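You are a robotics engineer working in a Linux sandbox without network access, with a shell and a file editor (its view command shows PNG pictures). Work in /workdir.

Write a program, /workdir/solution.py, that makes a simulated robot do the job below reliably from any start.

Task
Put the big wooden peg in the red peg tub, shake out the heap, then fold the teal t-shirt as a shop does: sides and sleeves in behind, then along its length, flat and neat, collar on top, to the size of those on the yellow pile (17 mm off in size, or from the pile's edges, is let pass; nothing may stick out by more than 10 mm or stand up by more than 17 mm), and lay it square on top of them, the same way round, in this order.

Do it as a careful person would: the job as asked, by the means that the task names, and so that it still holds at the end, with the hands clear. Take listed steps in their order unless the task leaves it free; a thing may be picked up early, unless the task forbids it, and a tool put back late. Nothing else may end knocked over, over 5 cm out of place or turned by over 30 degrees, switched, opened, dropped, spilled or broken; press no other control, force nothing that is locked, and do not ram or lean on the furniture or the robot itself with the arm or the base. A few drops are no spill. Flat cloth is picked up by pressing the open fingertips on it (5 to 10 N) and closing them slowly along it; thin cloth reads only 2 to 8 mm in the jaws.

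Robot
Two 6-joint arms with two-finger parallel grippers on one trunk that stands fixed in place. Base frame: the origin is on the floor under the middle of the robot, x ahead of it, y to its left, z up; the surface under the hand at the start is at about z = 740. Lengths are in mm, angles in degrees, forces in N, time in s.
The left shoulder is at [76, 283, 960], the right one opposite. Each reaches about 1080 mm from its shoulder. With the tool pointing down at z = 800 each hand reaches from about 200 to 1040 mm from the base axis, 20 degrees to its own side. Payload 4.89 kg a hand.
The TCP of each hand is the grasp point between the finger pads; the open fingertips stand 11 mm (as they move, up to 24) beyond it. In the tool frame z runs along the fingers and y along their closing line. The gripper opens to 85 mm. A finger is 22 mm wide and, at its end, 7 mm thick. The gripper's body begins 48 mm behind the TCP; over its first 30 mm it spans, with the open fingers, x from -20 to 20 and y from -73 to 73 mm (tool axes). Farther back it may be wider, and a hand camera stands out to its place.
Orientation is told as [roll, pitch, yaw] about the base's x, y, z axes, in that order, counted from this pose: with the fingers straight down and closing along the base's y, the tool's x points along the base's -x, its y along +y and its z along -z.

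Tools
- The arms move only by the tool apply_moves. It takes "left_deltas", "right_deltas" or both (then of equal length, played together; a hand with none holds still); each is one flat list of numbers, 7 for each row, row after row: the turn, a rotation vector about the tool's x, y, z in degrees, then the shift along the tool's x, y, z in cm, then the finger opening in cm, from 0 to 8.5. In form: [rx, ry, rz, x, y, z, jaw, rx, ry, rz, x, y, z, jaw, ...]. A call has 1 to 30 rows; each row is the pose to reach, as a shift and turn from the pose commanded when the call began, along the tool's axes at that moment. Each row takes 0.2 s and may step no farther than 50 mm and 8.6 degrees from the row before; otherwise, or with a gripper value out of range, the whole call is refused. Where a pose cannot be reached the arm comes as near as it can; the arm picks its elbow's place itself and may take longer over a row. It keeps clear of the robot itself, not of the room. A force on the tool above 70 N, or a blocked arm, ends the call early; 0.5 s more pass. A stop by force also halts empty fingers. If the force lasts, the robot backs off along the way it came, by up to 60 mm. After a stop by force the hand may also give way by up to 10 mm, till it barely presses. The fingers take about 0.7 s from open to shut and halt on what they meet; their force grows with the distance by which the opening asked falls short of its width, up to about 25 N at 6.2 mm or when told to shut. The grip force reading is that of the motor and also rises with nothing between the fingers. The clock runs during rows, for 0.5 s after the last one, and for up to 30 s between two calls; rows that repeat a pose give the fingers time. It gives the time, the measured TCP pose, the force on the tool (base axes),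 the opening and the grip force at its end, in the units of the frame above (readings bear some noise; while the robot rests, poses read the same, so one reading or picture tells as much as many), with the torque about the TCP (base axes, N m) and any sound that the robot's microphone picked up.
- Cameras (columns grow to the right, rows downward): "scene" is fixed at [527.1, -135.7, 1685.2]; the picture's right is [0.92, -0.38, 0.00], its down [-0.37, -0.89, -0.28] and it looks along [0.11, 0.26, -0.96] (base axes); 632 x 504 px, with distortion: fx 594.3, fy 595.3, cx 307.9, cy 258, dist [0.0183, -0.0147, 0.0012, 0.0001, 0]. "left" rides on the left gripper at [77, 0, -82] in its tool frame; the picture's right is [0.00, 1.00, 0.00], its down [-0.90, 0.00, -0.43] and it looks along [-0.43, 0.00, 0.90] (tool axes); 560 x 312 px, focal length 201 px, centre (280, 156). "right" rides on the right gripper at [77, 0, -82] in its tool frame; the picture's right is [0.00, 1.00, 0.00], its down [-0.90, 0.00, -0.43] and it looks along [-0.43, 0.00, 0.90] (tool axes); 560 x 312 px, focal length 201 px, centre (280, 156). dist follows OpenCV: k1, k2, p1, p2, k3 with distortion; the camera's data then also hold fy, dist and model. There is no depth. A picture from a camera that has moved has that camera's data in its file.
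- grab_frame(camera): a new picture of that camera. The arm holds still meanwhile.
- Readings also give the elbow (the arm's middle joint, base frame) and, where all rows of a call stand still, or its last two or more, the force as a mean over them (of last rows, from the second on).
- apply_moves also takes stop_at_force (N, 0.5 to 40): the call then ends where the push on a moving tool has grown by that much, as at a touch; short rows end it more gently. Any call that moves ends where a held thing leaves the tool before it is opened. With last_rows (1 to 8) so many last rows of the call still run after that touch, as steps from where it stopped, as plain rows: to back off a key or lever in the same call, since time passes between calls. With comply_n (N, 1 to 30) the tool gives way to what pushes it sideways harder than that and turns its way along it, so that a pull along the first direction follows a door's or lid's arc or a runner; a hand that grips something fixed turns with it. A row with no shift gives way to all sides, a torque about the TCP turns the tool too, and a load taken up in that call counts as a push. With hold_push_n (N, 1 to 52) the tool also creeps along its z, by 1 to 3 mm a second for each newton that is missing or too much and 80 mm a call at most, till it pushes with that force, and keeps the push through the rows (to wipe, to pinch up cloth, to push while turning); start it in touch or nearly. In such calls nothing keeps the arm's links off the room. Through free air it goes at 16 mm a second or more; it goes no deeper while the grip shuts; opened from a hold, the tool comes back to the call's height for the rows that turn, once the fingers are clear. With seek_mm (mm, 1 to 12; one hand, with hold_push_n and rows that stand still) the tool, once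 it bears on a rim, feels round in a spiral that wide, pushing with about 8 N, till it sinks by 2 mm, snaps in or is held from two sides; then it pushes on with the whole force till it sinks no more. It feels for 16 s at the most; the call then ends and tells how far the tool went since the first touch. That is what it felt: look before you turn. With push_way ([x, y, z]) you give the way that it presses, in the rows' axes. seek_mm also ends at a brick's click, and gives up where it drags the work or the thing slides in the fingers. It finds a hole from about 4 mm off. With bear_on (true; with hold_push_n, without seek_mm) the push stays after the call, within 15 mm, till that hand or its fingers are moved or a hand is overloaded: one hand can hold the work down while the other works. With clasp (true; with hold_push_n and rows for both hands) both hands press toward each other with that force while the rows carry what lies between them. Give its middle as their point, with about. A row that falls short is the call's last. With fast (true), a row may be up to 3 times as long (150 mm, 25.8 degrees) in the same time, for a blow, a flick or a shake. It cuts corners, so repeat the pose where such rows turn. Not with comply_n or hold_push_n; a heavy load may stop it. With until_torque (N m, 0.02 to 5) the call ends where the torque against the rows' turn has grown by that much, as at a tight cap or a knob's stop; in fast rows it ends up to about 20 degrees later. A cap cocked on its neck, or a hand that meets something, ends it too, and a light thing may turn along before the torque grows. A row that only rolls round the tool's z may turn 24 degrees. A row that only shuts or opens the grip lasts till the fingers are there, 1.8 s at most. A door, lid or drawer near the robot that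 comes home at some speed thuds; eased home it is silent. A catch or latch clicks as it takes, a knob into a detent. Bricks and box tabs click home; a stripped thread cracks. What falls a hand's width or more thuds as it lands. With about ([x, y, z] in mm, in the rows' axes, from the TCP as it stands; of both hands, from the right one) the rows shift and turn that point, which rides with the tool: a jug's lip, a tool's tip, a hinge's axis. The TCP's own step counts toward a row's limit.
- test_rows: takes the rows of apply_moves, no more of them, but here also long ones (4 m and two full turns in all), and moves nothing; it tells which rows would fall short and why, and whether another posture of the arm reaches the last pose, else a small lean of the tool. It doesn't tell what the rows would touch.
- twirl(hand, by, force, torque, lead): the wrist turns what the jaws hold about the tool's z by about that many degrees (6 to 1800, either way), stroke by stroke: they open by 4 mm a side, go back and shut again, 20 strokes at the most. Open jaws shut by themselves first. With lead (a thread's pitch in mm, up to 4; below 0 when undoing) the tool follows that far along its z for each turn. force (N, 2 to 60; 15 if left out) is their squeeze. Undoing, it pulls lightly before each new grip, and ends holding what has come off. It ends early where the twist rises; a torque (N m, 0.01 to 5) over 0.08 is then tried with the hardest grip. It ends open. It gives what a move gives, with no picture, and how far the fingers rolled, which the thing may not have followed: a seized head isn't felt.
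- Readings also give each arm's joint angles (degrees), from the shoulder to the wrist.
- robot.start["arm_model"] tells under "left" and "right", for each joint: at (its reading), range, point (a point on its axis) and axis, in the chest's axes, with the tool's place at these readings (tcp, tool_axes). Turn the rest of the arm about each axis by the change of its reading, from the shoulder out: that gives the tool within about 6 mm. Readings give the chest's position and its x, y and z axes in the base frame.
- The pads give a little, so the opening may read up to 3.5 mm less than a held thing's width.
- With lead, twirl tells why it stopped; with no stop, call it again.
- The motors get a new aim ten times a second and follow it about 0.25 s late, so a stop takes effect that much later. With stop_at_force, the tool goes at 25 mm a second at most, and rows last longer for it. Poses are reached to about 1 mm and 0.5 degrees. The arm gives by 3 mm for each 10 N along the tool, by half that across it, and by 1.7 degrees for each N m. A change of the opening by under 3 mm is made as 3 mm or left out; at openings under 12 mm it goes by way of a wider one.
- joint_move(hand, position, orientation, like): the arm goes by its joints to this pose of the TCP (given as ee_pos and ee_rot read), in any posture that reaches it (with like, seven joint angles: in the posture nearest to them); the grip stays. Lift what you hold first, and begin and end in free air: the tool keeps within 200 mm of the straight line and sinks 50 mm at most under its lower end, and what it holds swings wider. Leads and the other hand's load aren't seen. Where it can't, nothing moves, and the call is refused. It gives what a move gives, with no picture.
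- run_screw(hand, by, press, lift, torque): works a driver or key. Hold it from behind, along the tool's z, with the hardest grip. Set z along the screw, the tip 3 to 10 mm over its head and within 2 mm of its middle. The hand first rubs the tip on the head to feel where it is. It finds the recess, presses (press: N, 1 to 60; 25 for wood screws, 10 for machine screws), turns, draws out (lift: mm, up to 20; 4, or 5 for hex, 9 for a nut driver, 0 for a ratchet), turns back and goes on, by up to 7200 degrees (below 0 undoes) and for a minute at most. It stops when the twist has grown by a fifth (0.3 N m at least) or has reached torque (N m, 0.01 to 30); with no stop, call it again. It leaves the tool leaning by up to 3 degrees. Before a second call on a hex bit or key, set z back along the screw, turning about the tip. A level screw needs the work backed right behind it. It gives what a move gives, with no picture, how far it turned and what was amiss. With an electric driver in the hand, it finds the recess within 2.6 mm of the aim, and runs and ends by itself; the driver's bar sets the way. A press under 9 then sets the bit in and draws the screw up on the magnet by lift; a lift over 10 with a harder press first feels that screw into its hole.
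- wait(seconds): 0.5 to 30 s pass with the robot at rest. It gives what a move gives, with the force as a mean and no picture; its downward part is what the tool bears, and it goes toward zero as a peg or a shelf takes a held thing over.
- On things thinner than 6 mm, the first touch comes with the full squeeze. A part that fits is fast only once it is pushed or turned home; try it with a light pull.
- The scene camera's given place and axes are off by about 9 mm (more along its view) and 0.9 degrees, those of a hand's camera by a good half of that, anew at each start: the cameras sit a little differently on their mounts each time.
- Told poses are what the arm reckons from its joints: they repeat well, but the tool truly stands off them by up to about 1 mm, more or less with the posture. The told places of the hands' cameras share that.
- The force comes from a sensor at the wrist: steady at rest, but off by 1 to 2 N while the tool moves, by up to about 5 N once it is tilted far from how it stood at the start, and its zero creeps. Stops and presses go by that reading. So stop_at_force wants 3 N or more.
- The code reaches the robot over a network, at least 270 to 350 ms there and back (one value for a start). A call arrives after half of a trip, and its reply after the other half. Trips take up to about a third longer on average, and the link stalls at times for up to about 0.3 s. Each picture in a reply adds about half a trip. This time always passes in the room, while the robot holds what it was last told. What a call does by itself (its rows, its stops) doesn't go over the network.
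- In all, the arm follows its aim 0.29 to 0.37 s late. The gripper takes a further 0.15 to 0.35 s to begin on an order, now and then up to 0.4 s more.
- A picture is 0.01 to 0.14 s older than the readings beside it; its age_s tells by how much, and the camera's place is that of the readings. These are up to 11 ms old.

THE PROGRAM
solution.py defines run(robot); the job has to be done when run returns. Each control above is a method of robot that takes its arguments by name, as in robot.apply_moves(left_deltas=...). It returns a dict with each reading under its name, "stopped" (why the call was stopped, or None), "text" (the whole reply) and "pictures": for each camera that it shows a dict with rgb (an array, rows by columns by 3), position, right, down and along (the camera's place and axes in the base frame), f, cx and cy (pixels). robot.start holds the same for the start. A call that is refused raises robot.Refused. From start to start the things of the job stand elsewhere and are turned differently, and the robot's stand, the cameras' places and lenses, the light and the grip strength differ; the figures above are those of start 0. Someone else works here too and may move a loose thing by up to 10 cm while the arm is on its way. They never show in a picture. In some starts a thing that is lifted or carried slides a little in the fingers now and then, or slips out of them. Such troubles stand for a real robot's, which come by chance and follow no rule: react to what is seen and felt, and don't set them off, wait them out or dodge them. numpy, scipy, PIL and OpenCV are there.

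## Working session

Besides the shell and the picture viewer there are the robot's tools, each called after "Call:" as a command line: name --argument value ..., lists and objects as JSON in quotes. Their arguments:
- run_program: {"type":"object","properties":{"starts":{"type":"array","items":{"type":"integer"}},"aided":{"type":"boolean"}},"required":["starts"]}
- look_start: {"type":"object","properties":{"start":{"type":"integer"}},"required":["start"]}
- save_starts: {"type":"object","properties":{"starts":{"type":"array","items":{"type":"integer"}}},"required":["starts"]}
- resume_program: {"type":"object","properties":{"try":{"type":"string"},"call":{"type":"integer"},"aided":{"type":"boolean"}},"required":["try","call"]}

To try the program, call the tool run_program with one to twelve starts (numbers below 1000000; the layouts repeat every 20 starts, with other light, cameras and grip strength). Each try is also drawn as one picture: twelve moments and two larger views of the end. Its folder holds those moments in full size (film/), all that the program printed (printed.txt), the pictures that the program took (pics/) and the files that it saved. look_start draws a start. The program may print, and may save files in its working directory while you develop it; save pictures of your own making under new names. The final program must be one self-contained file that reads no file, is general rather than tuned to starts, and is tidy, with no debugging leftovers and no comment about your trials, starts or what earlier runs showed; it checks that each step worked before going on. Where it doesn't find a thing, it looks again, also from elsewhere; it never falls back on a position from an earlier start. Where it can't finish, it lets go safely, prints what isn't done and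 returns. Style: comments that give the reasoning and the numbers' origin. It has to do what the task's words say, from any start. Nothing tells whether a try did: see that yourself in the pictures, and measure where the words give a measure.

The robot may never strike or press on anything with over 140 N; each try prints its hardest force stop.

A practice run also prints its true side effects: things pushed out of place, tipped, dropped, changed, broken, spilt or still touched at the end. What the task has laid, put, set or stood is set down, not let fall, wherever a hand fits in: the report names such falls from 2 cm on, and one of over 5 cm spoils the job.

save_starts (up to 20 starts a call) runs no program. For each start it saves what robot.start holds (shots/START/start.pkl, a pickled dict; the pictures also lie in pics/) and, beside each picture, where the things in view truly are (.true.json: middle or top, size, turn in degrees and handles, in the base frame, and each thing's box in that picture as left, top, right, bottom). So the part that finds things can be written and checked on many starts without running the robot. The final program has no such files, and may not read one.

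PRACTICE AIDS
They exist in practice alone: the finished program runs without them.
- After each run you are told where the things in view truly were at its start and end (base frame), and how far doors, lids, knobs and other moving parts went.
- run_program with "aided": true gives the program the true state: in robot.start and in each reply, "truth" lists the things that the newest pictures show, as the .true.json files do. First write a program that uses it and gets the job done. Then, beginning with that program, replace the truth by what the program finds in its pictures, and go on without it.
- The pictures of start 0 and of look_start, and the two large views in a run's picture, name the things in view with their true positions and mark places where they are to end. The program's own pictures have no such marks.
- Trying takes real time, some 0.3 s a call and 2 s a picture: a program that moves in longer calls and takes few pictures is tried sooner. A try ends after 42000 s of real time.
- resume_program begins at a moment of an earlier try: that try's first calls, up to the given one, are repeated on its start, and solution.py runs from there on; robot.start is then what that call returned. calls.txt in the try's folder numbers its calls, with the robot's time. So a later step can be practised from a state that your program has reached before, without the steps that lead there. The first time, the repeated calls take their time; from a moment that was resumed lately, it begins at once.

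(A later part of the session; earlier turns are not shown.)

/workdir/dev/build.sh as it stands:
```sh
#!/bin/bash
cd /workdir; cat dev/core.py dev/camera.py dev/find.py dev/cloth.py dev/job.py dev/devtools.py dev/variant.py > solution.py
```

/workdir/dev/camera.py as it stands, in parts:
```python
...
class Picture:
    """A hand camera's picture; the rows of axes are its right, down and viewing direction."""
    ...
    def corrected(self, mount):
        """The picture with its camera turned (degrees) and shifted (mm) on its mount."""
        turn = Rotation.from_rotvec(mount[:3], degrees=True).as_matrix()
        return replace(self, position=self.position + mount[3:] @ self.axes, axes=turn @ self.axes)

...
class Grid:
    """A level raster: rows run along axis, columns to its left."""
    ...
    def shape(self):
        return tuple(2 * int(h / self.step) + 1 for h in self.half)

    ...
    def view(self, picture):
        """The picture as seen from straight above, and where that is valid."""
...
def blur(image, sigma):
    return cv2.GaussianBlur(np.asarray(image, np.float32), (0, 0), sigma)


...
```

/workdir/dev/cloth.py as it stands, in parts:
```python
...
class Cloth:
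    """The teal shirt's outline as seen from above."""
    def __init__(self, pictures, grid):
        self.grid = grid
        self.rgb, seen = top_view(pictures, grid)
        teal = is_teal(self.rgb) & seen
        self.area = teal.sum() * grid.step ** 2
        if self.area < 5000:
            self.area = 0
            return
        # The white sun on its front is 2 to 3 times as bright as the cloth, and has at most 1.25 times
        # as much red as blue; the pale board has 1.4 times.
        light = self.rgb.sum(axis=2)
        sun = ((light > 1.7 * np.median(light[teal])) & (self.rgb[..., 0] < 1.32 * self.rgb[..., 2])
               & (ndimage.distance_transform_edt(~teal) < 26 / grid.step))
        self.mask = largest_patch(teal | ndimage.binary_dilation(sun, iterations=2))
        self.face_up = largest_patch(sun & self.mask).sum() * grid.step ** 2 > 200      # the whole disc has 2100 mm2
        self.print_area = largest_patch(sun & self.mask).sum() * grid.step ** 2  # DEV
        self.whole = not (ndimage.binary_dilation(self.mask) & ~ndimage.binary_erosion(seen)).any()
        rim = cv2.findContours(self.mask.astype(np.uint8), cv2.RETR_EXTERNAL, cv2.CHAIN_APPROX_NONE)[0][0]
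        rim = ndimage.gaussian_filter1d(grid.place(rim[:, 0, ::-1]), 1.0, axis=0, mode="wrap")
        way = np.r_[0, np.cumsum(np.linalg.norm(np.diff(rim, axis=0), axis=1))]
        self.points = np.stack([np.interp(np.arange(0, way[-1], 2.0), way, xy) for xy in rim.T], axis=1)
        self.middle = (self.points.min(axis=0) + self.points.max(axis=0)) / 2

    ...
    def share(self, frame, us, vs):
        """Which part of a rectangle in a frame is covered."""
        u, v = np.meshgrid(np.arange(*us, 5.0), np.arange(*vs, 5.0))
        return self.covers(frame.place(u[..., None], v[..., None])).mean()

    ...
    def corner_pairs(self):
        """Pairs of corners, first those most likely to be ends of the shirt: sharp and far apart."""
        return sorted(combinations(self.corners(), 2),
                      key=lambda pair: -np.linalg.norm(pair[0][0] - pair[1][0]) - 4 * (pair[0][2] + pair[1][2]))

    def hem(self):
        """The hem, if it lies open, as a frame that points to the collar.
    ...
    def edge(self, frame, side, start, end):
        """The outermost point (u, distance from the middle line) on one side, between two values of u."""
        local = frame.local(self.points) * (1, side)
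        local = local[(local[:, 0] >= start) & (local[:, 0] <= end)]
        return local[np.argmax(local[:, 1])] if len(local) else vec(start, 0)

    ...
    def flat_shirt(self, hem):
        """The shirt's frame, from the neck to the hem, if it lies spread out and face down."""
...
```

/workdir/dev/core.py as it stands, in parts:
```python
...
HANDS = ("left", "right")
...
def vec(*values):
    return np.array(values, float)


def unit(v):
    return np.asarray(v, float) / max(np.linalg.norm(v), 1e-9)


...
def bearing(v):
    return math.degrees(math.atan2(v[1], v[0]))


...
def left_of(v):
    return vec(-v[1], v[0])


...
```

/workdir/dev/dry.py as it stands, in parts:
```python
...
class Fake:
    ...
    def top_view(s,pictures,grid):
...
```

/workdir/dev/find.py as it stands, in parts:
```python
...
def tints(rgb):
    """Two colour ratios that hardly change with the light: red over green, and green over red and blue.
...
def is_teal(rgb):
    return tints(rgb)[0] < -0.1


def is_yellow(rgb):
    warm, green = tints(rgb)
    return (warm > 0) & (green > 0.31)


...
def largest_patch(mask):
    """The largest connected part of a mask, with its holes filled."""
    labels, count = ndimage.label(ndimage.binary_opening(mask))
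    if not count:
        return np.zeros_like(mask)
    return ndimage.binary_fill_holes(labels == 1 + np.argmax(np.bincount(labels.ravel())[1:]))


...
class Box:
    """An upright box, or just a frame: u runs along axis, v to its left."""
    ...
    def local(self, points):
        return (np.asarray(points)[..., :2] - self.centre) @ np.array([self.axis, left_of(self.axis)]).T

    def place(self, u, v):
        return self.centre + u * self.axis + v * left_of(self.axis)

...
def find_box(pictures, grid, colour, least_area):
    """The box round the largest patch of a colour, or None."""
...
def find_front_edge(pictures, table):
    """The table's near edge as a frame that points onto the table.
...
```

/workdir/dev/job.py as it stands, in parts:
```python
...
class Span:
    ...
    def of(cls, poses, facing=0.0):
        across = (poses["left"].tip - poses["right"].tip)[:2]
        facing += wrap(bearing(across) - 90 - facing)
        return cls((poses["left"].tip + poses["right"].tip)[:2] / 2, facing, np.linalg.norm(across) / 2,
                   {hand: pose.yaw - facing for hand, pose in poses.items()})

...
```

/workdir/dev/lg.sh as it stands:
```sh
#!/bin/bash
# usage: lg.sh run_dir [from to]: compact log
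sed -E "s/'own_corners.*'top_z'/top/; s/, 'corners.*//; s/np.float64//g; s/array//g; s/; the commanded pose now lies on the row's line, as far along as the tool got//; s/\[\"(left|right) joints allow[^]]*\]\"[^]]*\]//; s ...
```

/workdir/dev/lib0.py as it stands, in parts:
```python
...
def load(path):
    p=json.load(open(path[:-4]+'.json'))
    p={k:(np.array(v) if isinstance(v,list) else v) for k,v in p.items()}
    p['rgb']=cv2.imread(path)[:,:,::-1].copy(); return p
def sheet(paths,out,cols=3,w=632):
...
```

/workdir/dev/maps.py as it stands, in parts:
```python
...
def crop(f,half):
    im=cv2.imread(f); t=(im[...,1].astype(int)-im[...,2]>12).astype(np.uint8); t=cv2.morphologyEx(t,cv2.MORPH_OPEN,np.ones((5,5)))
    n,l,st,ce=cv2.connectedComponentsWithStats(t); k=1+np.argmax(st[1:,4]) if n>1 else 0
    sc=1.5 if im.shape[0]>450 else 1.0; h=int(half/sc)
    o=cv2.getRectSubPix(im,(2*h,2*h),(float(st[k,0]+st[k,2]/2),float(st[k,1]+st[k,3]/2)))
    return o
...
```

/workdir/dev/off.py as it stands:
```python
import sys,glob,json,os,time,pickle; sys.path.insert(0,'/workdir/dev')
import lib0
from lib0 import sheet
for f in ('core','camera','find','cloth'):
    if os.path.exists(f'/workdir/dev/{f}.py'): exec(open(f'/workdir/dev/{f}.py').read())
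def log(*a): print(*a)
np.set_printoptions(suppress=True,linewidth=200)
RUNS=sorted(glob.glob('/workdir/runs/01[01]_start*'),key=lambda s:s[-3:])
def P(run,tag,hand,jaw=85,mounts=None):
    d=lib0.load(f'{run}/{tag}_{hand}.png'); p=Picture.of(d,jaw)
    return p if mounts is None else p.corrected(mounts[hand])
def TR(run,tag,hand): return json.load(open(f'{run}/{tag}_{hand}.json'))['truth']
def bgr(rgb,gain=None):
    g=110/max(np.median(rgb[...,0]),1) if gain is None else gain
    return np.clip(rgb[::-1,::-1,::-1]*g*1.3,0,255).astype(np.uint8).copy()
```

```bash
cd /workdir && for n in 122 128; do echo "#### $n"; W=200 dev/lg.sh runs/013_start$n | grep -E '^(bench|layout|flat|fold in|profile|FINAL|MISH)' ; done; for n in 126 127; do echo "### $n"; W=175 dev/lg.sh runs/013_start$n | sed -n '/== sides/,$p' | grep -vE '^(look|==)' | head -12; done;  W=175 dev/lg.sh runs/013_start128 | sed -n '/== sides/,$p' | head -4
```

```text
#### 122
layout 18 LOWER 350
bench Box(centre=([413., 65.]),axis=([1.,0.]),width=0.0) 38.0
flat? 436 [[156,156,156,154,154,153,153],[154,155,155,157,156,158,156]] [196. 193.] 3.4 1.5
fold in right 350 139 22
fold in left 350 136 26
profile [414.7  60.2] 3.4 ends [430,431,425] [121,141,156,180,180,148,93,75,75,74,74,72,73] [137,158,171,163,130,103,93,92,92,92,91,90,89]
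fold in right 106 153 28
fold in left 150 162 19
profile [413.   59.4] 3.4 ends [431,438,428] [87,87,86,82,78,79,78,77,77,77,75,74,74,72] [90,94,94,95,95,94,94,93,91,91,91,90,88,86]
MISHAP the hands cannot get at the cloth
#### 128
layout 9 LOWER 385
bench Box(centre=([410., 85.]),axis=([1.,0.]),width=0.0) 8.6
flat? 435 [[164,163,163,161,160,159,152],[157,157,155,155,155,155,155]] [230. 220.] -0.2 1.1
fold in left 385 138 28
profile [417.5  70.7] -0.2 ends [436,430,432] [141,173,201,226,226,196,161,102,93,91,87,82,81] [179,229,241,234,200,162,161,161,161,160,160,159,160]
fold in right 385 142 24
profile [421.   69.2] -0.2 ends [432,437,438] [145,178,204,228,224,194,119,102,95,93,90,85,85,83] [140,169,200,209,201,176,109,98,87,78,76,74,74,73]
fold in right 140 191 -5
fold in left 145 210 -24
profile [420.3  67.6] -0.2 ends [433,439,439] [89,91,96,100,102,102,102,99,96,96,92,86,85,82] [88,90,92,92,90,86,82,81,79,78,74,73,71,71]
MISHAP the hands cannot get at the cloth
### 126
    pinched t 119.1 w1168 | l [519,448,969] y-90 l[0,0] F[-0.5,0,0.3] gap 85.2 | r [726,-80,740] y2 l[0,0] F[0.1,-2.4,6.8] gap 0 clr 420
    pinched t 129.6 w1300 | l [716,206,739] y2 l[0,0] F[-1.7,2.8,8.4] gap 1.9 | r [519,-351,969] y2 l[0,0] F[-0.3,-0.1,0] gap 85.2 clr 450
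fold in left 385 141 24
    carried t 132 w1357 | l [719,84,754] y2 l[-1,30] F[-1,0.6,0.2] gap 1.9 | r [519,-351,969] y2 l[0,0] F[-0.2,-0.5,-0.1] gap 85.2 clr 255
profile [342.6  50.1] 2 ends [436,436,435] [125,157,185,186,174,149,107,90,87,87,87,86,85,82] [178,198,193,187,187,159,159,160,160,160,160,159,159,159]
    pinched t 146.9 w1464 | l [519,450,970] y-90 l[0,0] F[-0.4,0,0.1] gap 85.2 | r [734,-78,740] y2 l[0,0] F[0.1,-2.4,6.9] gap 1.6 clr 420
fold in right 385 140 25
    carried t 149.3 w1505 | l [519,450,970] y-90 l[0,0] F[0.2,0.5,0.1] gap 85.2 | r [727,38,752] y2 l[1,-30] F[-2.4,-1.1,1.6] gap 0.9 clr 235
profile [342.5  47.9] 2 ends [434,434,437] [127,159,186,188,176,150,110,94,90,91,91,91,91] [140,167,181,173,144,137,95,93,90,88,86,85,84]
    pinched t 163.9 w1625 | l [520,448,970] y-90 l[0,0] F[-0.8,0.5,0] gap 85.2 | r [456,-114,741] y2 l[0,0] F[0.2,-2.4,8.1] gap 1.6 clr 406
fold in right 107 163 22
    carried t 166.2 w1667 | l [520,448,970] y-90 l[0,0] F[-0.7,0.5,0.2] gap 85.2 | r [450,30,757] y2 l[1,-30] F[-2.1,-1.5,0.5] gap 0.9 clr 185
### 127
    pinched t 137.6 w1238 | l [519,410,970] y-90 l[0,0] F[-0.3,0.2,0.2] gap 85.1 | r [844,-139,740] y-1 l[0,0] F[0.1,-2.2,7.7] gap 0.8 clr 442
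    pinched t 148.1 w1352 | l [849,151,740] y-1 l[0,0] F[-0.1,2.5,8.3] gap 1.9 | r [520,-388,970] y-1 l[0,0] F[0,-0.4,-0.3] gap 85.1 clr 444
fold in left 350 145 18
    carried t 150.4 w1391 | l [845,22,755] y-1 l[7,27] F[-2.2,0.1,0.9] gap 1.9 | r [520,-388,970] y-1 l[0,0] F[-0.5,0.1,-0.3] gap 85.1 clr 287
profile [510.8  16.3] -1.1 ends [425,419,419] [125,154,181,207,212,193,153,90,85,81,82,82,81] [197,244,251,242,219,165,164,164,163,162,161,162,162]
    pinched t 166.3 w1500 | l [519,416,971] y-90 l[0,0] F[-0.1,0.1,0.2] gap 85.1 | r [858,-137,741] y-1 l[0,0] F[-0.5,-1.9,6.5] gap 0.8 clr 443
profile [511.7  15.6] -1.1 ends [426,420,420] [124,158,182,208,212,192,152,91,85,80,80,79,77] [197,247,251,241,219,167,167,167,166,164,162,165,165]
    pinched t 180.7 w1617 | l [518,415,970] y-90 l[0,0] F[0,0.3,0.4] gap 85.1 | r [860,-138,741] y-1 l[0,0] F[-1.2,-2.6,6.7] gap 0.8 clr 443
profile [512.2  14.8] -1.1 ends [426,420,421] [124,158,183,210,213,193,153,91,86,81,80,80,78] [193,243,251,241,219,165,164,164,163,163,159,161,162]
    pinched t 194.9 w1732 | l [519,414,970] y-90 l[0,0] F[0,0.1,0] gap 85.1 | r [618,-222,741] y-1 l[0,0] F[-1,-2.5,6.2] gap 1.9 clr 451
fold in right 109 233 -50
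    carried t 198.7 w1807 | l [519,414,970] y-90 l[0,0] F[-0.5,0.2,0.2] gap 85.1 | r [622,63,758] y-1 l[-1,-30] F[-0.3,-0.3,-0.2] gap 1.9 clr 132
== sides 140.7
    pinched t 148.2 w1227 | l [521,467,969] y-90 l[0,0] F[1.1,-0.4,-0.1] gap 85.1 | r [796,-73,740] y-0 l[0,0] F[-0.1,-2.1,6.6] gap 0.3 clr 425
    pinched t 158.6 w1359 | l [797,206,740] y-0 l[0,0] F[0.8,2.2,6.5] gap 2 | r [519,-331,971] y-0 l[0,0] F[0.2,0.1,0] gap 85.1 clr 451
fold in left 385 138 28
```

```bash
cd /workdir && python3 - <<'E'
import cv2,glob,numpy as np
rows=[]
for n in (120,124,129,131):
    r=[]
    for f in sorted(glob.glob(f'runs/013_start{n}/*_side_*.png')):
        im=cv2.imread(f)[40:220,130:430]; r.append(cv2.resize(im,None,fx=1.7,fy=1.7,interpolation=cv2.INTER_CUBIC))
    f=sorted(glob.glob(f'runs/013_start{n}/*_hang_scene.png'))[0]; im=cv2.imread(f); r.append(cv2.resize(im,(384,306)))
    rows.append(np.hstack(r))
cv2.imwrite('v/a.png',np.vstack(rows))
E
for n in 120 124 129 131; do grep '^look' runs/013_start$n/log.txt | tail -1 | sed 's/.*top_z//'; done
```

```text
': 835.0, 'lies_open': 0.33, 'corners': [[823.0, -477.0, 795.0], [781.0, -300.0, 785.0], [572.0, -344.0, 811.0], [613.0, -519.0, 807.0]]}
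': 827.0, 'lies_open': 0.34, 'corners': [[912.0, -336.0, 792.0], [819.0, -140.0, 792.0], [642.0, -232.0, 804.0], [721.0, -419.0, 806.0]]}
': 831.0, 'lies_open': 0.32, 'corners': [[787.0, -181.0, 795.0], [572.0, -178.0, 809.0], [551.0, -349.0, 810.0], [798.0, -344.0, 778.0]]}
': 828.0, 'lies_open': 0.38, 'corners': [[681.0, -380.0, 781.0], [656.0, -160.0, 775.0], [450.0, -196.0, 801.0], [469.0, -379.0, 806.0]]}
```

View /workdir/v/a.png

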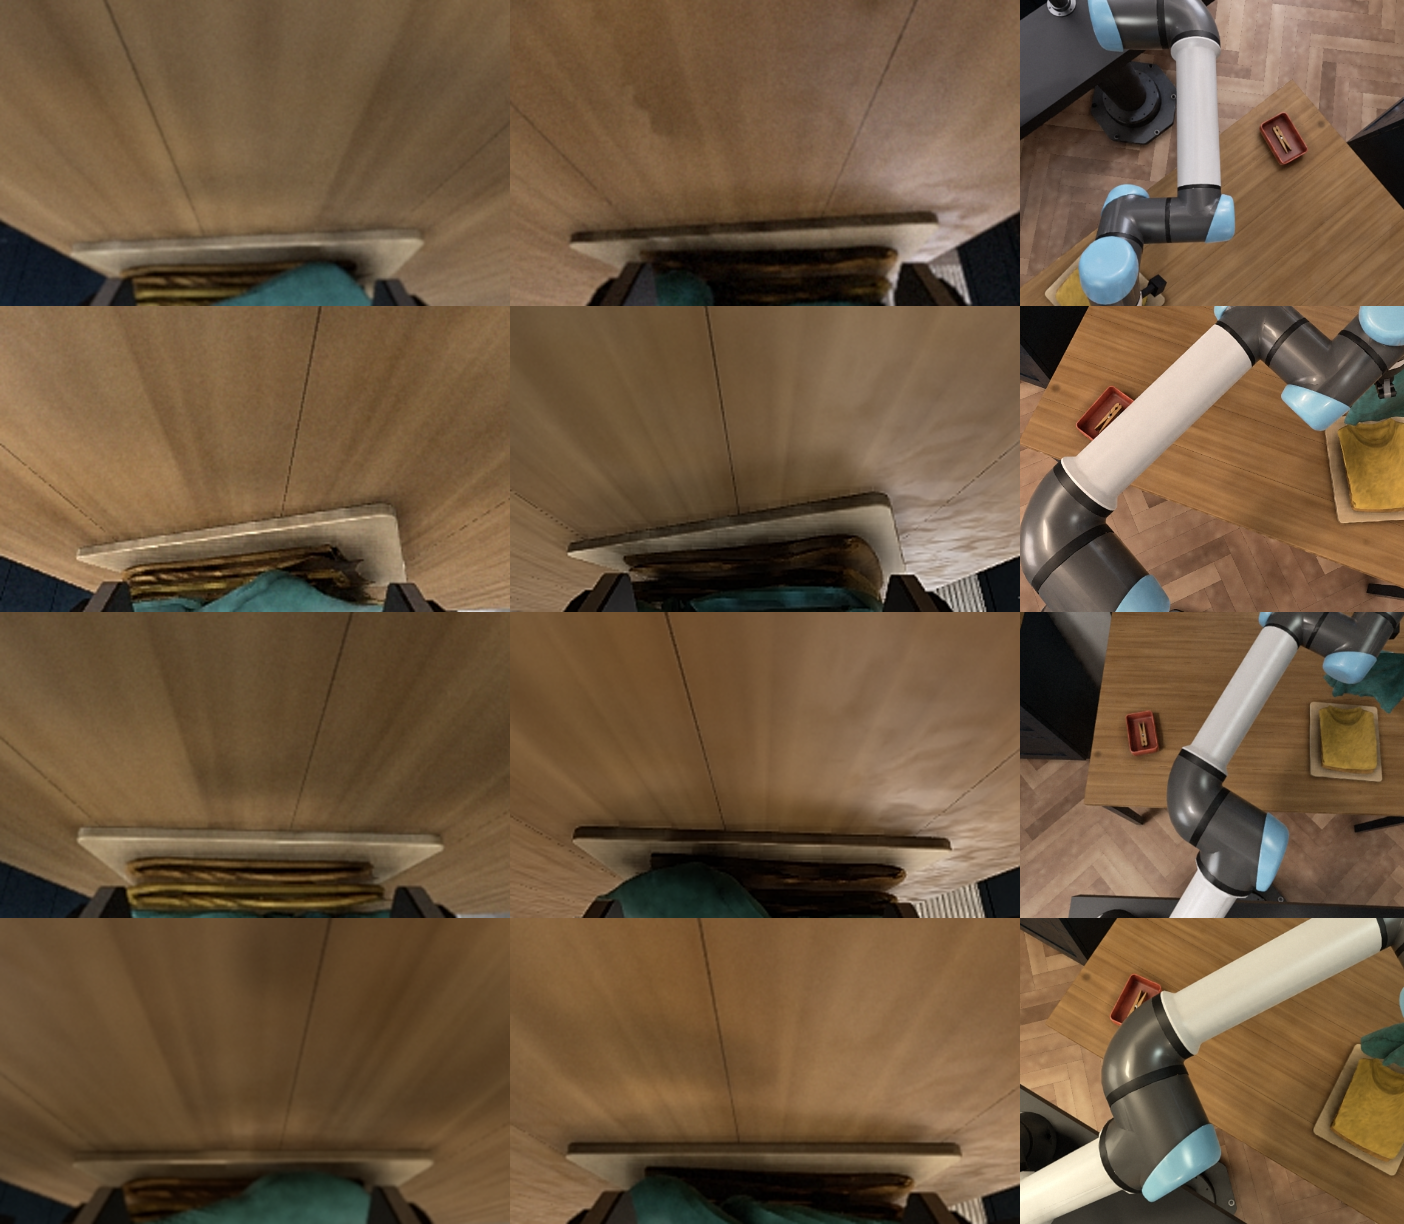

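```bash
cd /workdir && cat >> dev/off.py <<'E'
def K(f):
    d=lib0.load(f); return Picture.of(d,d['jaw']).corrected(d['mount'])
def sweep(pics,grid,zs,win=7,pairs=None):
    cost=[]
    for z in zs:
        vs=[]
        for p in pics:
            rgb,ok=replace(grid,z=z).view(p); L=np.log(rgb.sum(2)+20); L=blur(L,0.7/grid.step)-blur(L,4/grid.step); vs.append((L,ok))
        s=0; n=1e-6
        for i,j in pairs or combinations(range(len(pics)),2):
            a,b=vs[i][0],vs[j][0]; ok=vs[i][1]&vs[j][1]; w=win/grid.step
            a=np.tanh(a/0.03); b=np.tanh(b/0.03)
            s=s+ok*blur(a*b,w)/np.sqrt(blur(a*a,w)*blur(b*b,w)+1e-9); n=n+ok
        cost.append(s/n)
    cost=np.array(cost); return np.array(zs)[cost.argmax(0)],cost.max(0)
def hcol(h,lo,hi): return cv2.applyColorMap(np.clip((h[::-1,::-1]-lo)*255/(hi-lo),0,255).astype(np.uint8),cv2.COLORMAP_TURBO)
E
cat > dev/t_st.py <<'E'
from off import *
ims=[]
for n,a in ((120,28),(124,26),(129,26),(131,26)):
    fs=[glob.glob(f'/workdir/runs/013_start{n}/{k}_*.png')[0] for k in (a,a+1)]; ps=[K(f) for f in fs]
    c=Cloth(ps,Grid(vec(600,50),(300,300),755,2.0)); g=Grid(c.middle,(150,150),755,1.0)
    h,q=sweep(ps,g,np.arange(736,795,1.5),6); ims+=[bgr(top_view(ps,g)[0],1.0),hcol(h,740,790)]
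sheet(ims,'/workdir/v/a.png',4,300)
E
python3 dev/t_st.py
```

```text
(no output)
```

View /workdir/v/a.png

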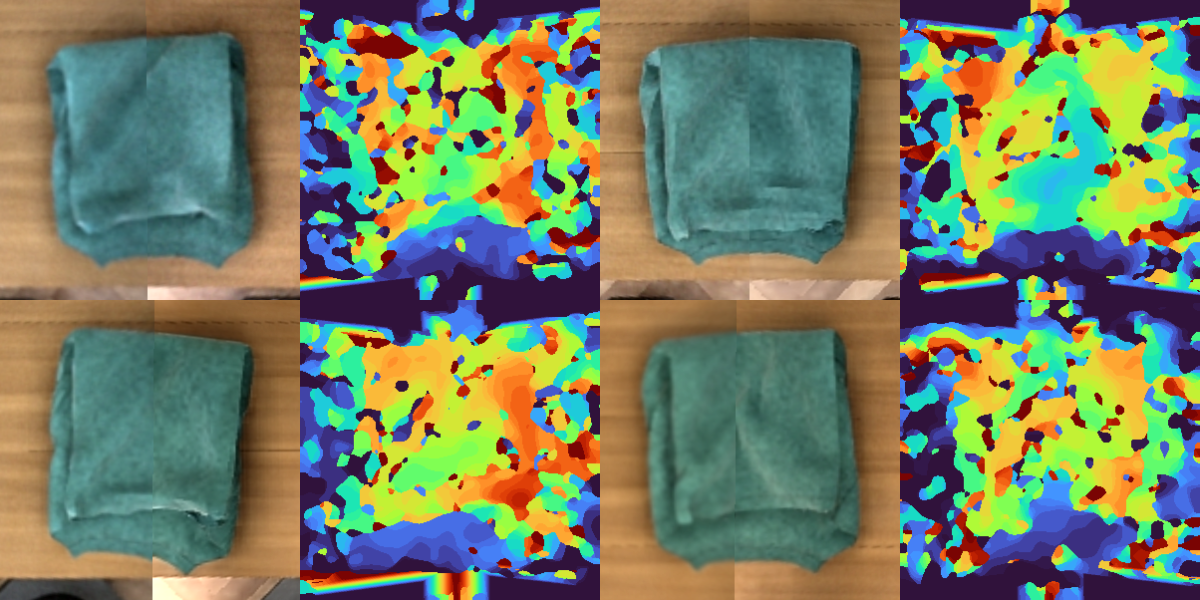

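```bash
cd /workdir && cat > dev/t_bias.py <<'E'
from off import *
import re
for n in (120,122,124,126,127,128,129,131):
    fs=sorted(glob.glob(f'/workdir/runs/013_start{n}/[0-9]*_s[pi]*.png')); fs=[f for f in fs if 'side_' not in f]
    k=max(i for i,f in enumerate(fs) if 'spread' in f)
    ps=[K(f) for f in fs[k-1:k+1]]; T=json.load(open(fs[k][:-4]+'.json'))['tee']
    c=Cloth(ps,Grid(vec(*T['centre'][:2]),(330,330),743,1.5)); h=c.hem(); 
    import io,contextlib
    with contextlib.redirect_stdout(io.StringIO()): s=c.flat_shirt(h)
    oc=s.local(np.array(T['own_corners'])); 
    print(n,'neck',s.local(np.array(T['neck'])).round(),'hem L',oc[np.argmax(oc[:2,1])].round(),round(c.edge(s,1,395,415)[1]),'R',oc[np.argmin(oc[:2,1])].round(),round(c.edge(s,-1,395,415)[1]),'slv',oc[2:].round().tolist(),round(c.edge(s,1,45,185)[1]),round(c.edge(s,-1,45,185)[1]),'top',T['top_z'])
    for f in fs[k+2::2]:
        T=json.load(open(f[:-4]+'.json'))['tee']; o=np.array(T['own_corners']); print('    ',np.c_[s.local(o),o[:,2]-740].round().astype(int).tolist(),s.local(np.array(T['neck'])).round(),T['top_z']-740)
E
python3 dev/t_bias.py
```

```text
120 neck [ 9. -3.] hem L [434. 138.] 150 R [ 431. -151.] 158 slv [[96.0, -239.0], [102.0, 231.0]] 237 244 top 762.0
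     [[427, 22, 7], [427, -35, 16], [158, -204, 11], [154, 211, 16]] [16. -1.] 28.0
     [[427, 22, 7], [427, -34, 18], [158, 7, 9], [147, -17, 21]] [16. -0.] 32.0
122 neck [16.  2.] hem L [443. 152.] 152 R [ 423. -157.] 157 slv [[65.0, -157.0], [88.0, 195.0]] 205 193 top 779.0
     [[436, 32, 20], [416, -13, 16], [96, -136, 1], [146, 183, 10]] [21.  6.] 36.0
     [[436, 19, 29], [416, -12, 17], [94, -38, 22], [151, 20, 27]] [21.  5.] 45.0
124 neck [10. -3.] hem L [430. 136.] 152 R [ 436. -146.] 154 slv [[105.0, -241.0], [108.0, 193.0]] 213 248 top 773.0
     [[426, 24, 6], [432, -43, 17], [151, -211, 10], [143, 177, 34]] [15. -1.] 35.0
     [[426, 24, 6], [432, -43, 17], [149, 32, 11], [144, 3, 18]] [15.  0.] 37.0
126 neck [19.  4.] hem L [443. 156.] 158 R [ 439. -157.] 156 slv [[72.0, -161.0], [93.0, 177.0]] 206 196 top 767.0
     [[439, 15, 20], [440, -157, 6], [72, -161, 1], [126, 162, 8]] [21.  5.] 31.0
     [[440, 21, 19], [432, -32, 25], [96, -151, 1], [126, 162, 8]] [23.  2.] 31.0
     [[440, 21, 19], [431, -12, 17], [95, -53, 27], [127, 157, 7]] [22.  3.] 35.0
     [[440, 20, 19], [431, -12, 17], [95, -53, 27], [127, 151, 8]] [22.  2.] 35.0
     [[440, 20, 19], [431, -12, 17], [95, -53, 27], [128, 148, 7]] [22.  2.] 35.0
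127 neck [ 9. -5.] hem L [425. 140.] 156 R [ 433. -154.] 159 slv [[98.0, -238.0], [96.0, 237.0]] 243 245 top 759.0
     [[408, 20, 16], [435, -152, 12], [103, -240, 11], [166, 215, 12]] [19.  4.] 33.0
     [[409, 15, 16], [437, -157, 11], [103, -240, 11], [166, 215, 12]] [20.  3.] 33.0
     [[410, 16, 16], [438, -156, 10], [105, -241, 11], [166, 215, 12]] [21.  2.] 33.0
     [[409, 15, 16], [394, -153, 9], [128, 78, 20], [166, -22, 23]] [18. 19.] 33.0
128 neck [11. -2.] hem L [427. 135.] 151 R [ 431. -142.] 153 slv [[101.0, -231.0], [97.0, 242.0]] 250 239 top 762.0
     [[423, 20, 9], [436, -153, 12], [102, -231, 11], [146, 226, 10]] [14.  3.] 27.0
     [[424, 21, 10], [436, -26, 26], [142, -205, 24], [146, 226, 10]] [17.  1.] 32.0
     [[425, 22, 8], [435, -23, 30], [150, 10, 14], [145, -41, 24]] [17.  0.] 34.0
129 neck [ 9. -4.] hem L [430. 147.] 156 R [ 420. -144.] 158 slv [[100.0, -239.0], [97.0, 237.0]] 242 245 top 756.0
     [[428, 2, 21], [420, -35, 26], [155, -211, 10], [148, 218, 9]] [16. -3.] 37.0
     [[426, 3, 23], [418, -33, 27], [153, 17, 12], [150, -33, 20]] [16. -3.] 39.0
131 neck [ 8. -8.] hem L [429. 141.] 154 R [ 435. -152.] 163 slv [[95.0, -244.0], [95.0, 233.0]] 242 251 top 755.0
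     [[428, 18, 12], [425, -29, 10], [156, -211, 10], [148, 214, 10]] [14. -6.] 29.0
     [[427, 17, 12], [425, -29, 10], [148, -1, 11], [145, -24, 19]] [14. -6.] 35.0
```

```bash
cd /workdir && python3 dev/maps.py 013 120,122,124,128,129,131 '2[35]_sides' 400 230 4 && python3 - <<'E'
import cv2,glob,sys
sys.path.insert(0,'/workdir/dev'); from maps import crop
import numpy as np
r=[]
for n in (120,122,124,128,129,131):
    f=sorted(glob.glob(f'/workdir/runs/013_start{n}/map*sides.png'))[-1]; im=crop(f,235); w=im.shape[1]
    r.append(cv2.resize(im[:,w//4:w-w//4],None,fx=1.8,fy=1.8,interpolation=cv2.INTER_CUBIC))
cv2.imwrite('/workdir/v/a.png',np.clip(np.hstack(r)*1.3,0,255))
E
```

```text
[ WARN:0@0.133] global loadsave.cpp:1063 imwrite_ Unsupported depth image for selected encoder is fallbacked to CV_8U.
```

View /workdir/v/a.png

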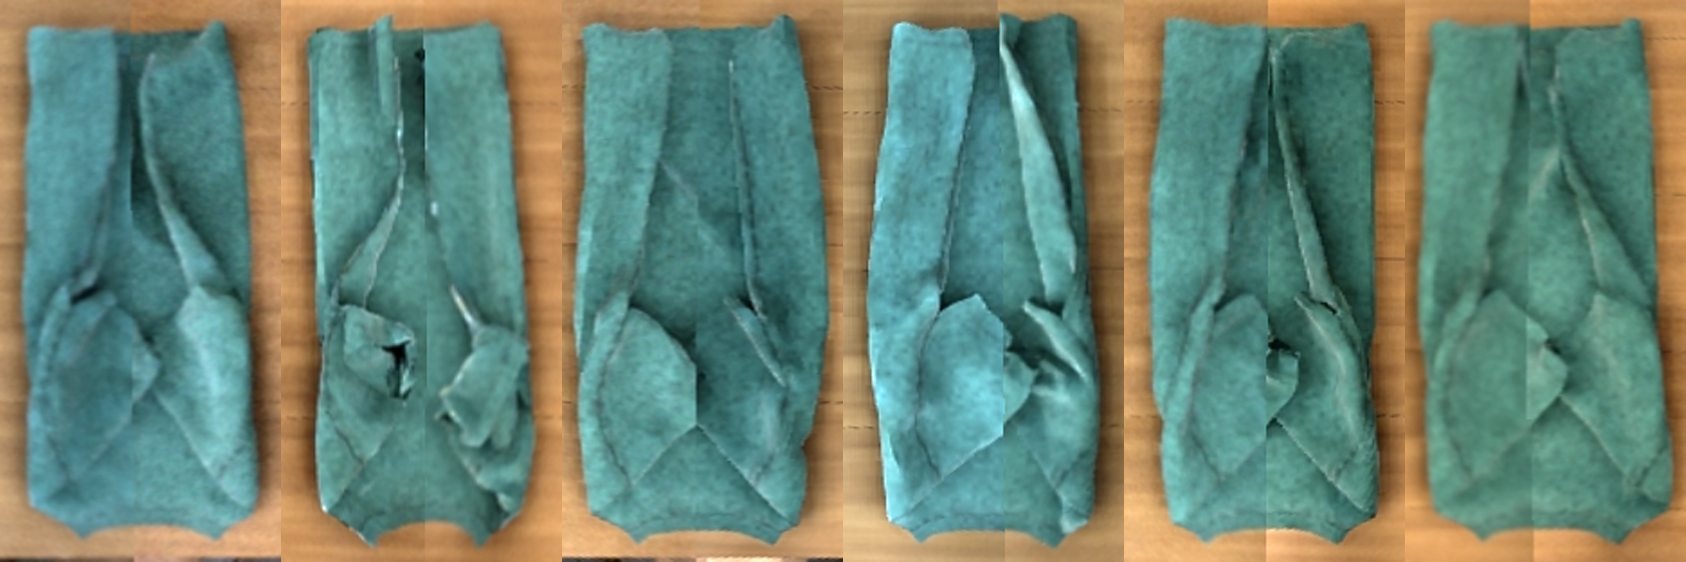

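```bash
cd /workdir
cat > dev/t_heap.py <<'E'
from off import *
ims=[]
for n in (123,126,121,129):
    fs=sorted(glob.glob(f'/workdir/runs/013_start{n}/0[1-8]_*.png')); m={h:json.load(open(sorted(glob.glob(f'/workdir/runs/013_start{n}/*spread_{h}.json'))[0]))['mount'] for h in HANDS}
    ps=[K(f).corrected(np.array(m[f[:-4].split('_')[-1]])) for f in fs]
    e=find_front_edge(ps,740); g=Grid(e.place(300,0),(290,720),760,3.0,e.axis); rgb,seen=top_view(ps,g); w,gr=tints(rgb)
    t=is_teal(rgb)&seen; l,k=ndimage.label(t)
    print(n,e.centre,[(int((l==i).sum()*9),w[l==i].mean().round(2),gr[l==i].mean().round(2)) for i in range(1,k+1) if (l==i).sum()>200])
    im=bgr(rgb,1.0); im[(t&(gr<0.15))[::-1,::-1]]=(255,0,255); ims.append(im)
sheet(ims,'/workdir/v/a.png',2,480)
for n in (120,121,122,124,125,126,127,128,129,130,131):
    fs=sorted(glob.glob(f'/workdir/runs/013_start{n}/*spread*t.png')); ps=[K(f) for f in fs[2:4]]
    c=Cloth(ps,Grid(vec(650,50),(400,340),743,1.5)); w,gr=tints(c.rgb); m=ndimage.binary_erosion(c.mask&is_teal(c.rgb),iterations=2)
    print(n,np.percentile(gr[m],[1,50]).round(2),np.percentile(w[m],[50,99]).round(2),end=' | ')
E
python3 dev/t_heap.py
```

```text
123 [332.   0.] [(31086, np.float32(-0.5), np.float32(0.51)), (31194, np.float32(-0.27), np.float32(0.02))]
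126 [329.   0.] [(29655, np.float32(-0.5), np.float32(0.49)), (20295, np.float32(-0.22), np.float32(0.05))]
121 [479.   0.] [(27315, np.float32(-0.51), np.float32(0.54)), (7875, np.float32(-0.26), np.float32(-0.0))]
129 [431.   0.] [(28728, np.float32(-0.49), np.float32(0.59)), (9432, np.float32(-0.19), np.float32(0.13))]
120 [0.25 0.5 ] [-0.53 -0.23] | 121 [0.34 0.53] [-0.51 -0.32] | 122 [0.41 0.51] [-0.47 -0.37] | 124 [0.3  0.54] [-0.51 -0.25] | 125 [0.41 0.54] [-0.48 -0.35] | 126 [0.38 0.5 ] [-0.51 -0.39] | 127 [0.25 0.5 ] [-0.52 -0.25] | 128 [0.16 0.54] [-0.54 -0.15] | 129 [0.32 0.57] [-0.5  -0.25] | 130 [0.38 0.53] [-0.46 -0.3 ] | 131 [0.43 0.58] [-0.46 -0.28] | 
```

View /workdir/v/a.png

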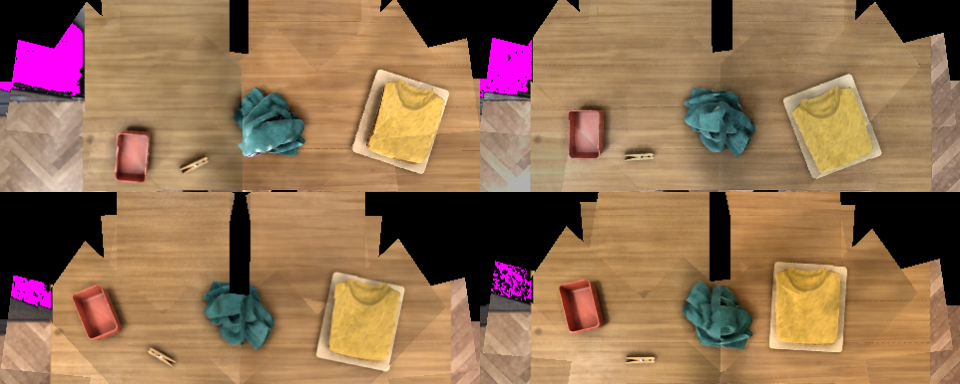

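```bash
cd /workdir && python3 - <<'E'
s=open('dev/find.py').read()
s=s.replace("    return tints(rgb)[0] < -0.1\n","    warm, green = tints(rgb)\n    return (warm < -0.1) & (green > 0.2)\n")
open('dev/find.py','w').write(s)
s=open('dev/cloth.py').read()
a=s.index("        # The white sun on its front"); b=s.index("        self.mask = largest_patch")
s=s[:a]+'''        # The white sun on its front is 2 to 3 times as bright as the cloth, and has at most 1.25 times
        # as much red as blue; the pale board has 1.4 times.
        light = self.rgb.sum(axis=2)
        sun = (~teal & (light > 1.7 * np.median(light[teal])) & (self.rgb[..., 0] < 1.32 * self.rgb[..., 2])
               & (ndimage.distance_transform_edt(~teal) < 26 / grid.step))
'''+s[b:]
open('dev/cloth.py','w').write(s)
E
cat > dev/t_tub.py <<'E'
from off import *
import re
for r in sorted(glob.glob('/workdir/runs/01[23]_start*')):
    L=open(r+'/log.txt').read(); ms=re.findall(r'in tub \d+ Box\(centre=array\(\[(.*?)\]\)',L); fs=sorted(glob.glob(r+'/1?_survey_left.png')); out=[]
    for f in (fs[0],fs[-1]):
        p=[K(f)]; c=vec(*eval(ms[0])); b=find_box(p,Grid(c,(220,220),778,1.0),is_red,4000)
        rgb=top_view(p,Grid(b.centre,(b.length/2-8,b.width/2-8),765,1.0,b.axis))[0]; w,g=tints(rgb)
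        out.append([int(largest_patch(g>t).sum()) for t in (-0.05,0.03,0.1)])
    print(r[-3:],out,end=' | ')
print()
for n in (120,121,122,124,125,126,127,128,129,130,131):
    fs=sorted(glob.glob(f'/workdir/runs/013_start{n}/*spread*t.png')); ps=[K(f) for f in fs[2:4]]
    if n==120: ps=[K(f) for f in fs[4:6]]
    c=Cloth(ps,Grid(vec(650,50),(400,340),743,1.5)); out=[]
    for (a,_,_),(b,_,_) in c.corner_pairs():
        width, axis = np.linalg.norm(a - b), left_of(unit(a - b))
        hem = Box((a + b) / 2, axis if axis @ (c.middle - a) > 0 else -axis, width=width)
        if 250 < width < 325 and hem.local(c.points)[:, 0].min() > -28:
            beside = max(c.share(hem, (20, 110), vs) for vs in ((-205, -175), (175, 205)))
            q=hem.local(c.points)
            out.append((round(bearing(hem.axis)),round(width),round(min(c.share(hem, us, (-130, 131)) for us in ((18, 45), (45, 150)))- beside - abs(width - 292) / 300,2),round(q[:,0].max())))
    print(n,c.print_area,out)
E
python3 dev/t_tub.py | sed 's/np.float64//g'
```

```text
Traceback (most recent call last):
  File "/workdir/dev/t_tub.py", line 7, in <module>
    rgb=top_view(p,Grid(b.centre,(b.length/2-8,b.width/2-8),765,1.0,b.axis))[0]; w,g=tints(rgb)
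                        ^^^^^^^^
AttributeError: 'NoneType' object has no attribute 'centre'
```

```bash
cd /workdir && ls runs/013_start126/ | head -30 | tr '\n' ' '; ls runs/013_start127/*survey*png | xargs -n1 basename | tr '\n' ' '; sed -i 's#/1?_survey_left.png#/[01]?_survey_left.png#; s#for f in (fs\[0\],fs\[-1\]):#for f in (fs[4],fs[-1]):#' dev/t_tub.py; python3 dev/t_tub.py 2>&1| sed 's/np.float64//g' | tail -14
```

```text
01_survey_left.json 01_survey_left.png 02_survey_right.json 02_survey_right.png 03_survey_left.json 03_survey_left.png 04_survey_right.json 04_survey_right.png 05_survey_left.json 05_survey_left.png 06_survey_right.json 06_survey_right.png 07_survey_left.json 07_survey_left.png 08_survey_right.json 08_survey_right.png 09_survey_right.json 09_survey_right.png 10_survey_left.json 10_survey_left.png 11_spread_left.json 11_spread_left.png 12_spread_right.json 12_spread_right.png 13_spread_left.json 13_spread_left.png 14_spread_right.json 14_spread_right.png 15_spread_left.json 15_spread_left.png 01_survey_left.png 02_survey_right.png 03_survey_left.png 04_survey_right.png 05_survey_left.png 06_survey_right.png 07_survey_left.png 08_survey_right.png 09_survey_right.png 10_survey_left.png 11_survey_left.png 12_survey_left.png 13_survey_left.png Traceback (most recent call last):
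  File "/workdir/dev/t_tub.py", line 7, in <module>
    rgb=top_view(p,Grid(b.centre,(b.length/2-8,b.width/2-8),765,1.0,b.axis))[0]; w,g=tints(rgb)
                        ^^^^^^^^
AttributeError: 'NoneType' object has no attribute 'centre'
```

```bash
cd /workdir && sed -i 's#/workdir/runs/01\[23\]_start\*#/workdir/runs/013_start*#' dev/t_tub.py; python3 dev/t_tub.py 2>&1| sed 's/np.float64//g' | tail -14
```

```text
120 [[0, 0, 0], [1458, 1097, 152]] | 121 [[0, 0, 0], [1491, 1219, 394]] | 122 [[0, 0, 0], [1464, 1262, 147]] | 123 [[0, 0, 0], [1408, 1209, 390]] | 124 [[0, 0, 0], [1406, 1167, 349]] | 125 [[0, 0, 0], [1509, 1359, 434]] | 126 [[0, 0, 0], [0, 0, 0]] | 127 [[0, 0, 0], [1369, 963, 19]] | 128 [[0, 0, 0], [1400, 1203, 398]] | 129 [[0, 0, 0], [1525, 1369, 475]] | 130 [[0, 0, 0], [1576, 1411, 947]] | 131 [[0, 0, 0], [1610, 1367, 536]] | 
120 1289.25 [(8, 315, (0.85), 406), (165, 276, (0.37), 409), (94, 296, (0.99), 314)]
121 36.0 [(90, 301, (0.97), 284), (157, 277, (0.39), 400), (3, 279, (0.96), 423)]
122 0.0 [(156, 296, (0.36), 450), (88, 291, (1.0), 285), (19, 260, (0.29), 475)]
124 1770.75 [(9, 303, (0.96), 423), (94, 302, (0.97), 305), (164, 280, (0.29), 418)]
125 49.5 [(158, 300, (0.33), 422), (9, 291, (0.8), 445), (90, 291, (1.0), 298)]
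126 11.25 [(87, 297, (0.98), 292), (155, 293, (0.4), 446), (18, 250, (0.33), 475)]
127 1723.5 [(97, 302, (0.97), 311), (9, 306, (0.95), 407), (166, 266, (0.29), 406), (14, 265, (0.88), 423)]
128 1680.75 [(24, 313, (0.19), 462), (94, 304, (0.96), 309), (164, 268, (0.27), 489)]
129 1633.5 [(20, 309, (0.55), 458), (163, 286, (0.3), 467), (93, 297, (0.98), 307)]
130 0.0 [(90, 296, (0.99), 289), (159, 284, (0.46), 444), (19, 260, (0.38), 463)]
131 1743.75 [(93, 301, (0.97), 306), (23, 300, (0.39), 465), (162, 279, (0.26), 476)]
```

```bash
cd /workdir && for n in 120 124 129 131; do W=600 dev/lg.sh runs/013_start$n | grep '^survey' | sed -E 's/(survey [0-9.]+).*top=770.0\) (.*top=\([0-9.]+\)).*/\1 \2/'; W=190 dev/lg.sh runs/013_start$n | sed -n '/== across/,$p' | grep -E 'pinched|carried|not arr' | cut -c5-; done
```

```text
survey 740 Box(centre=([ 701.7,-409.2]),axis=([1. ,0.2]),length=222.9,width=186.9,top=(782.0)
pinched t 210.5 w1923 | l [961,35,747] y-78 l[8,-35] F[2.8,0.2,9.5] gap 2.4 | r [962,-81,748] y82 l[5,36] F[0.6,-2,5.1] gap 2 clr 100
carried t 214.9 w2033 | l [622,27,768] y-78 l[40,-13] F[1.2,-0.6,0.3] gap 2.4 | r [629,-94,771] y82 l[39,15] F[-0.9,-0.8,-0.6] gap 2 clr 86
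pinched t 231.9 w2160 | l [757,54,747] y-88 l[0,0] F[3,-0.7,8.5] gap 6 | r [770,-99,747] y92 l[0,0] F[2.4,0.5,8.5] gap 6 clr 64
carried t 239 w2280 | l [795,-313,1031] y-80 l[28,-28] F[0.6,-1.7,0.5] gap 4.8 | r [831,-467,1033] y100 l[0,0] F[-0.6,1.8,0.4] gap 5.2 clr 133
carried t 245.8 w2404 | l [579,-351,801] y-80 l[34,1] F[1.4,-1.2,0.8] gap 5.2 | r [611,-506,802] y100 l[34,15] F[0.3,0.1,1.8] gap 5.2 clr 73
survey 740 Box(centre=([ 782.4,-275.8]),axis=([0.9,0.4]),length=219.5,width=183.8,top=(790.7)
pinched t 212.8 w1893 | l [959,149,747] y-88 l[1,-32] F[3,-0.5,9.7] gap 3.2 | r [967,34,748] y62 l[15,28] F[2.5,-0.9,7.1] gap 2 clr 97
carried t 217.5 w2028 | l [605,143,768] y-88 l[40,-13] F[0.5,0,-0.2] gap 3.2 | r [606,24,765] y62 l[39,15] F[-0.3,0.7,-1.8] gap 2 clr 81
pinched t 234.8 w2149 | l [748,178,748] y-88 l[0,0] F[2,-0.4,6.2] gap 4.4 | r [756,0,746] y92 l[0,0] F[2.6,0,8.7] gap 6.8 clr 88
carried t 242.6 w2287 | l [843,-145,1037] y-65 l[19,-14] F[-0.6,-0.4,-0.6] gap 4.1 | r [920,-312,1035] y115 l[5,1] F[-0.2,0.3,0] gap 5.6 clr 135
carried t 249 w2403 | l [647,-239,810] y-65 l[32,15] F[0.5,1.3,0.3] gap 3.6 | r [725,-403,810] y115 l[32,22] F[0.1,0.1,-1.6] gap 5.3 clr 73
survey 739.8 Box(centre=([ 674.8,-262.1]),axis=([ 1.,-0.]),length=218.1,width=184.1,top=(790.3)
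pinched t 197.2 w1802 | l [878,183,742] y-88 l[0,0] F[2,-0.6,6.6] gap 2 | r [872,64,747] y92 l[-1,24] F[2.5,-1.3,7.3] gap 1.6 clr 80
carried t 201.8 w1892 | l [513,178,769] y-88 l[40,-13] F[2,-0.8,-1.2] gap 1.6 | r [525,59,767] y92 l[40,15] F[1.4,-1.8,-0.4] gap 1.6 clr 84
pinched t 218.2 w2087 | l [665,192,745] y-88 l[0,0] F[2.3,-1.1,8.3] gap 5.6 | r [653,36,746] y92 l[0,0] F[3,-0.2,7.5] gap 5.2 clr 66
carried t 227.6 w2250 | l [794,-186,1045] y-92 l[17,-14] F[1.5,-1.2,-0.9] gap 5.2 | r [773,-345,1046] y88 l[0,0] F[0.2,0.9,-1] gap 4.8 clr 100
carried t 234.4 w2371 | l [580,-181,809] y-92 l[35,-5] F[1.9,-1,-0.1] gap 5.2 | r [559,-337,808] y88 l[35,-5] F[2.2,-0.5,-0.2] gap 4.4 clr 68
survey 740 Box(centre=([ 579.1,-277.2]),axis=([1. ,0.1]),length=226.6,width=191.9,top=(780.2)
pinched t 203.2 w1850 | l [854,158,743] y-88 l[0,-8] F[2.1,0.7,6.7] gap 2.9 | r [850,40,743] y92 l[0,8] F[2.3,-0.2,7.3] gap 2.9 clr 63
carried t 207.7 w1951 | l [513,149,770] y-88 l[40,-13] F[2.1,-2.1,-0.4] gap 2.3 | r [524,28,767] y92 l[40,15] F[-0.6,-2.7,1.2] gap 2.3 clr 86
pinched t 225.5 w2162 | l [654,180,745] y-88 l[0,0] F[1.4,-0.4,6.5] gap 5.2 | r [664,19,748] y92 l[0,0] F[1.7,0.4,5.9] gap 4.1 clr 71
carried t 232.1 w2269 | l [686,-190,1037] y-87 l[4,-4] F[-0.5,-0.1,0.4] gap 5.2 | r [699,-354,1037] y93 l[0,0] F[-0.2,-0.1,-0.4] gap 3.5 clr 85
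carried t 238.6 w2389 | l [462,-200,799] y-87 l[35,-4] F[3,-3.1,2.3] gap 5.2 | r [478,-365,798] y93 l[16,1] F[2.4,-0.7,6.2] gap 4.1 clr 69
```

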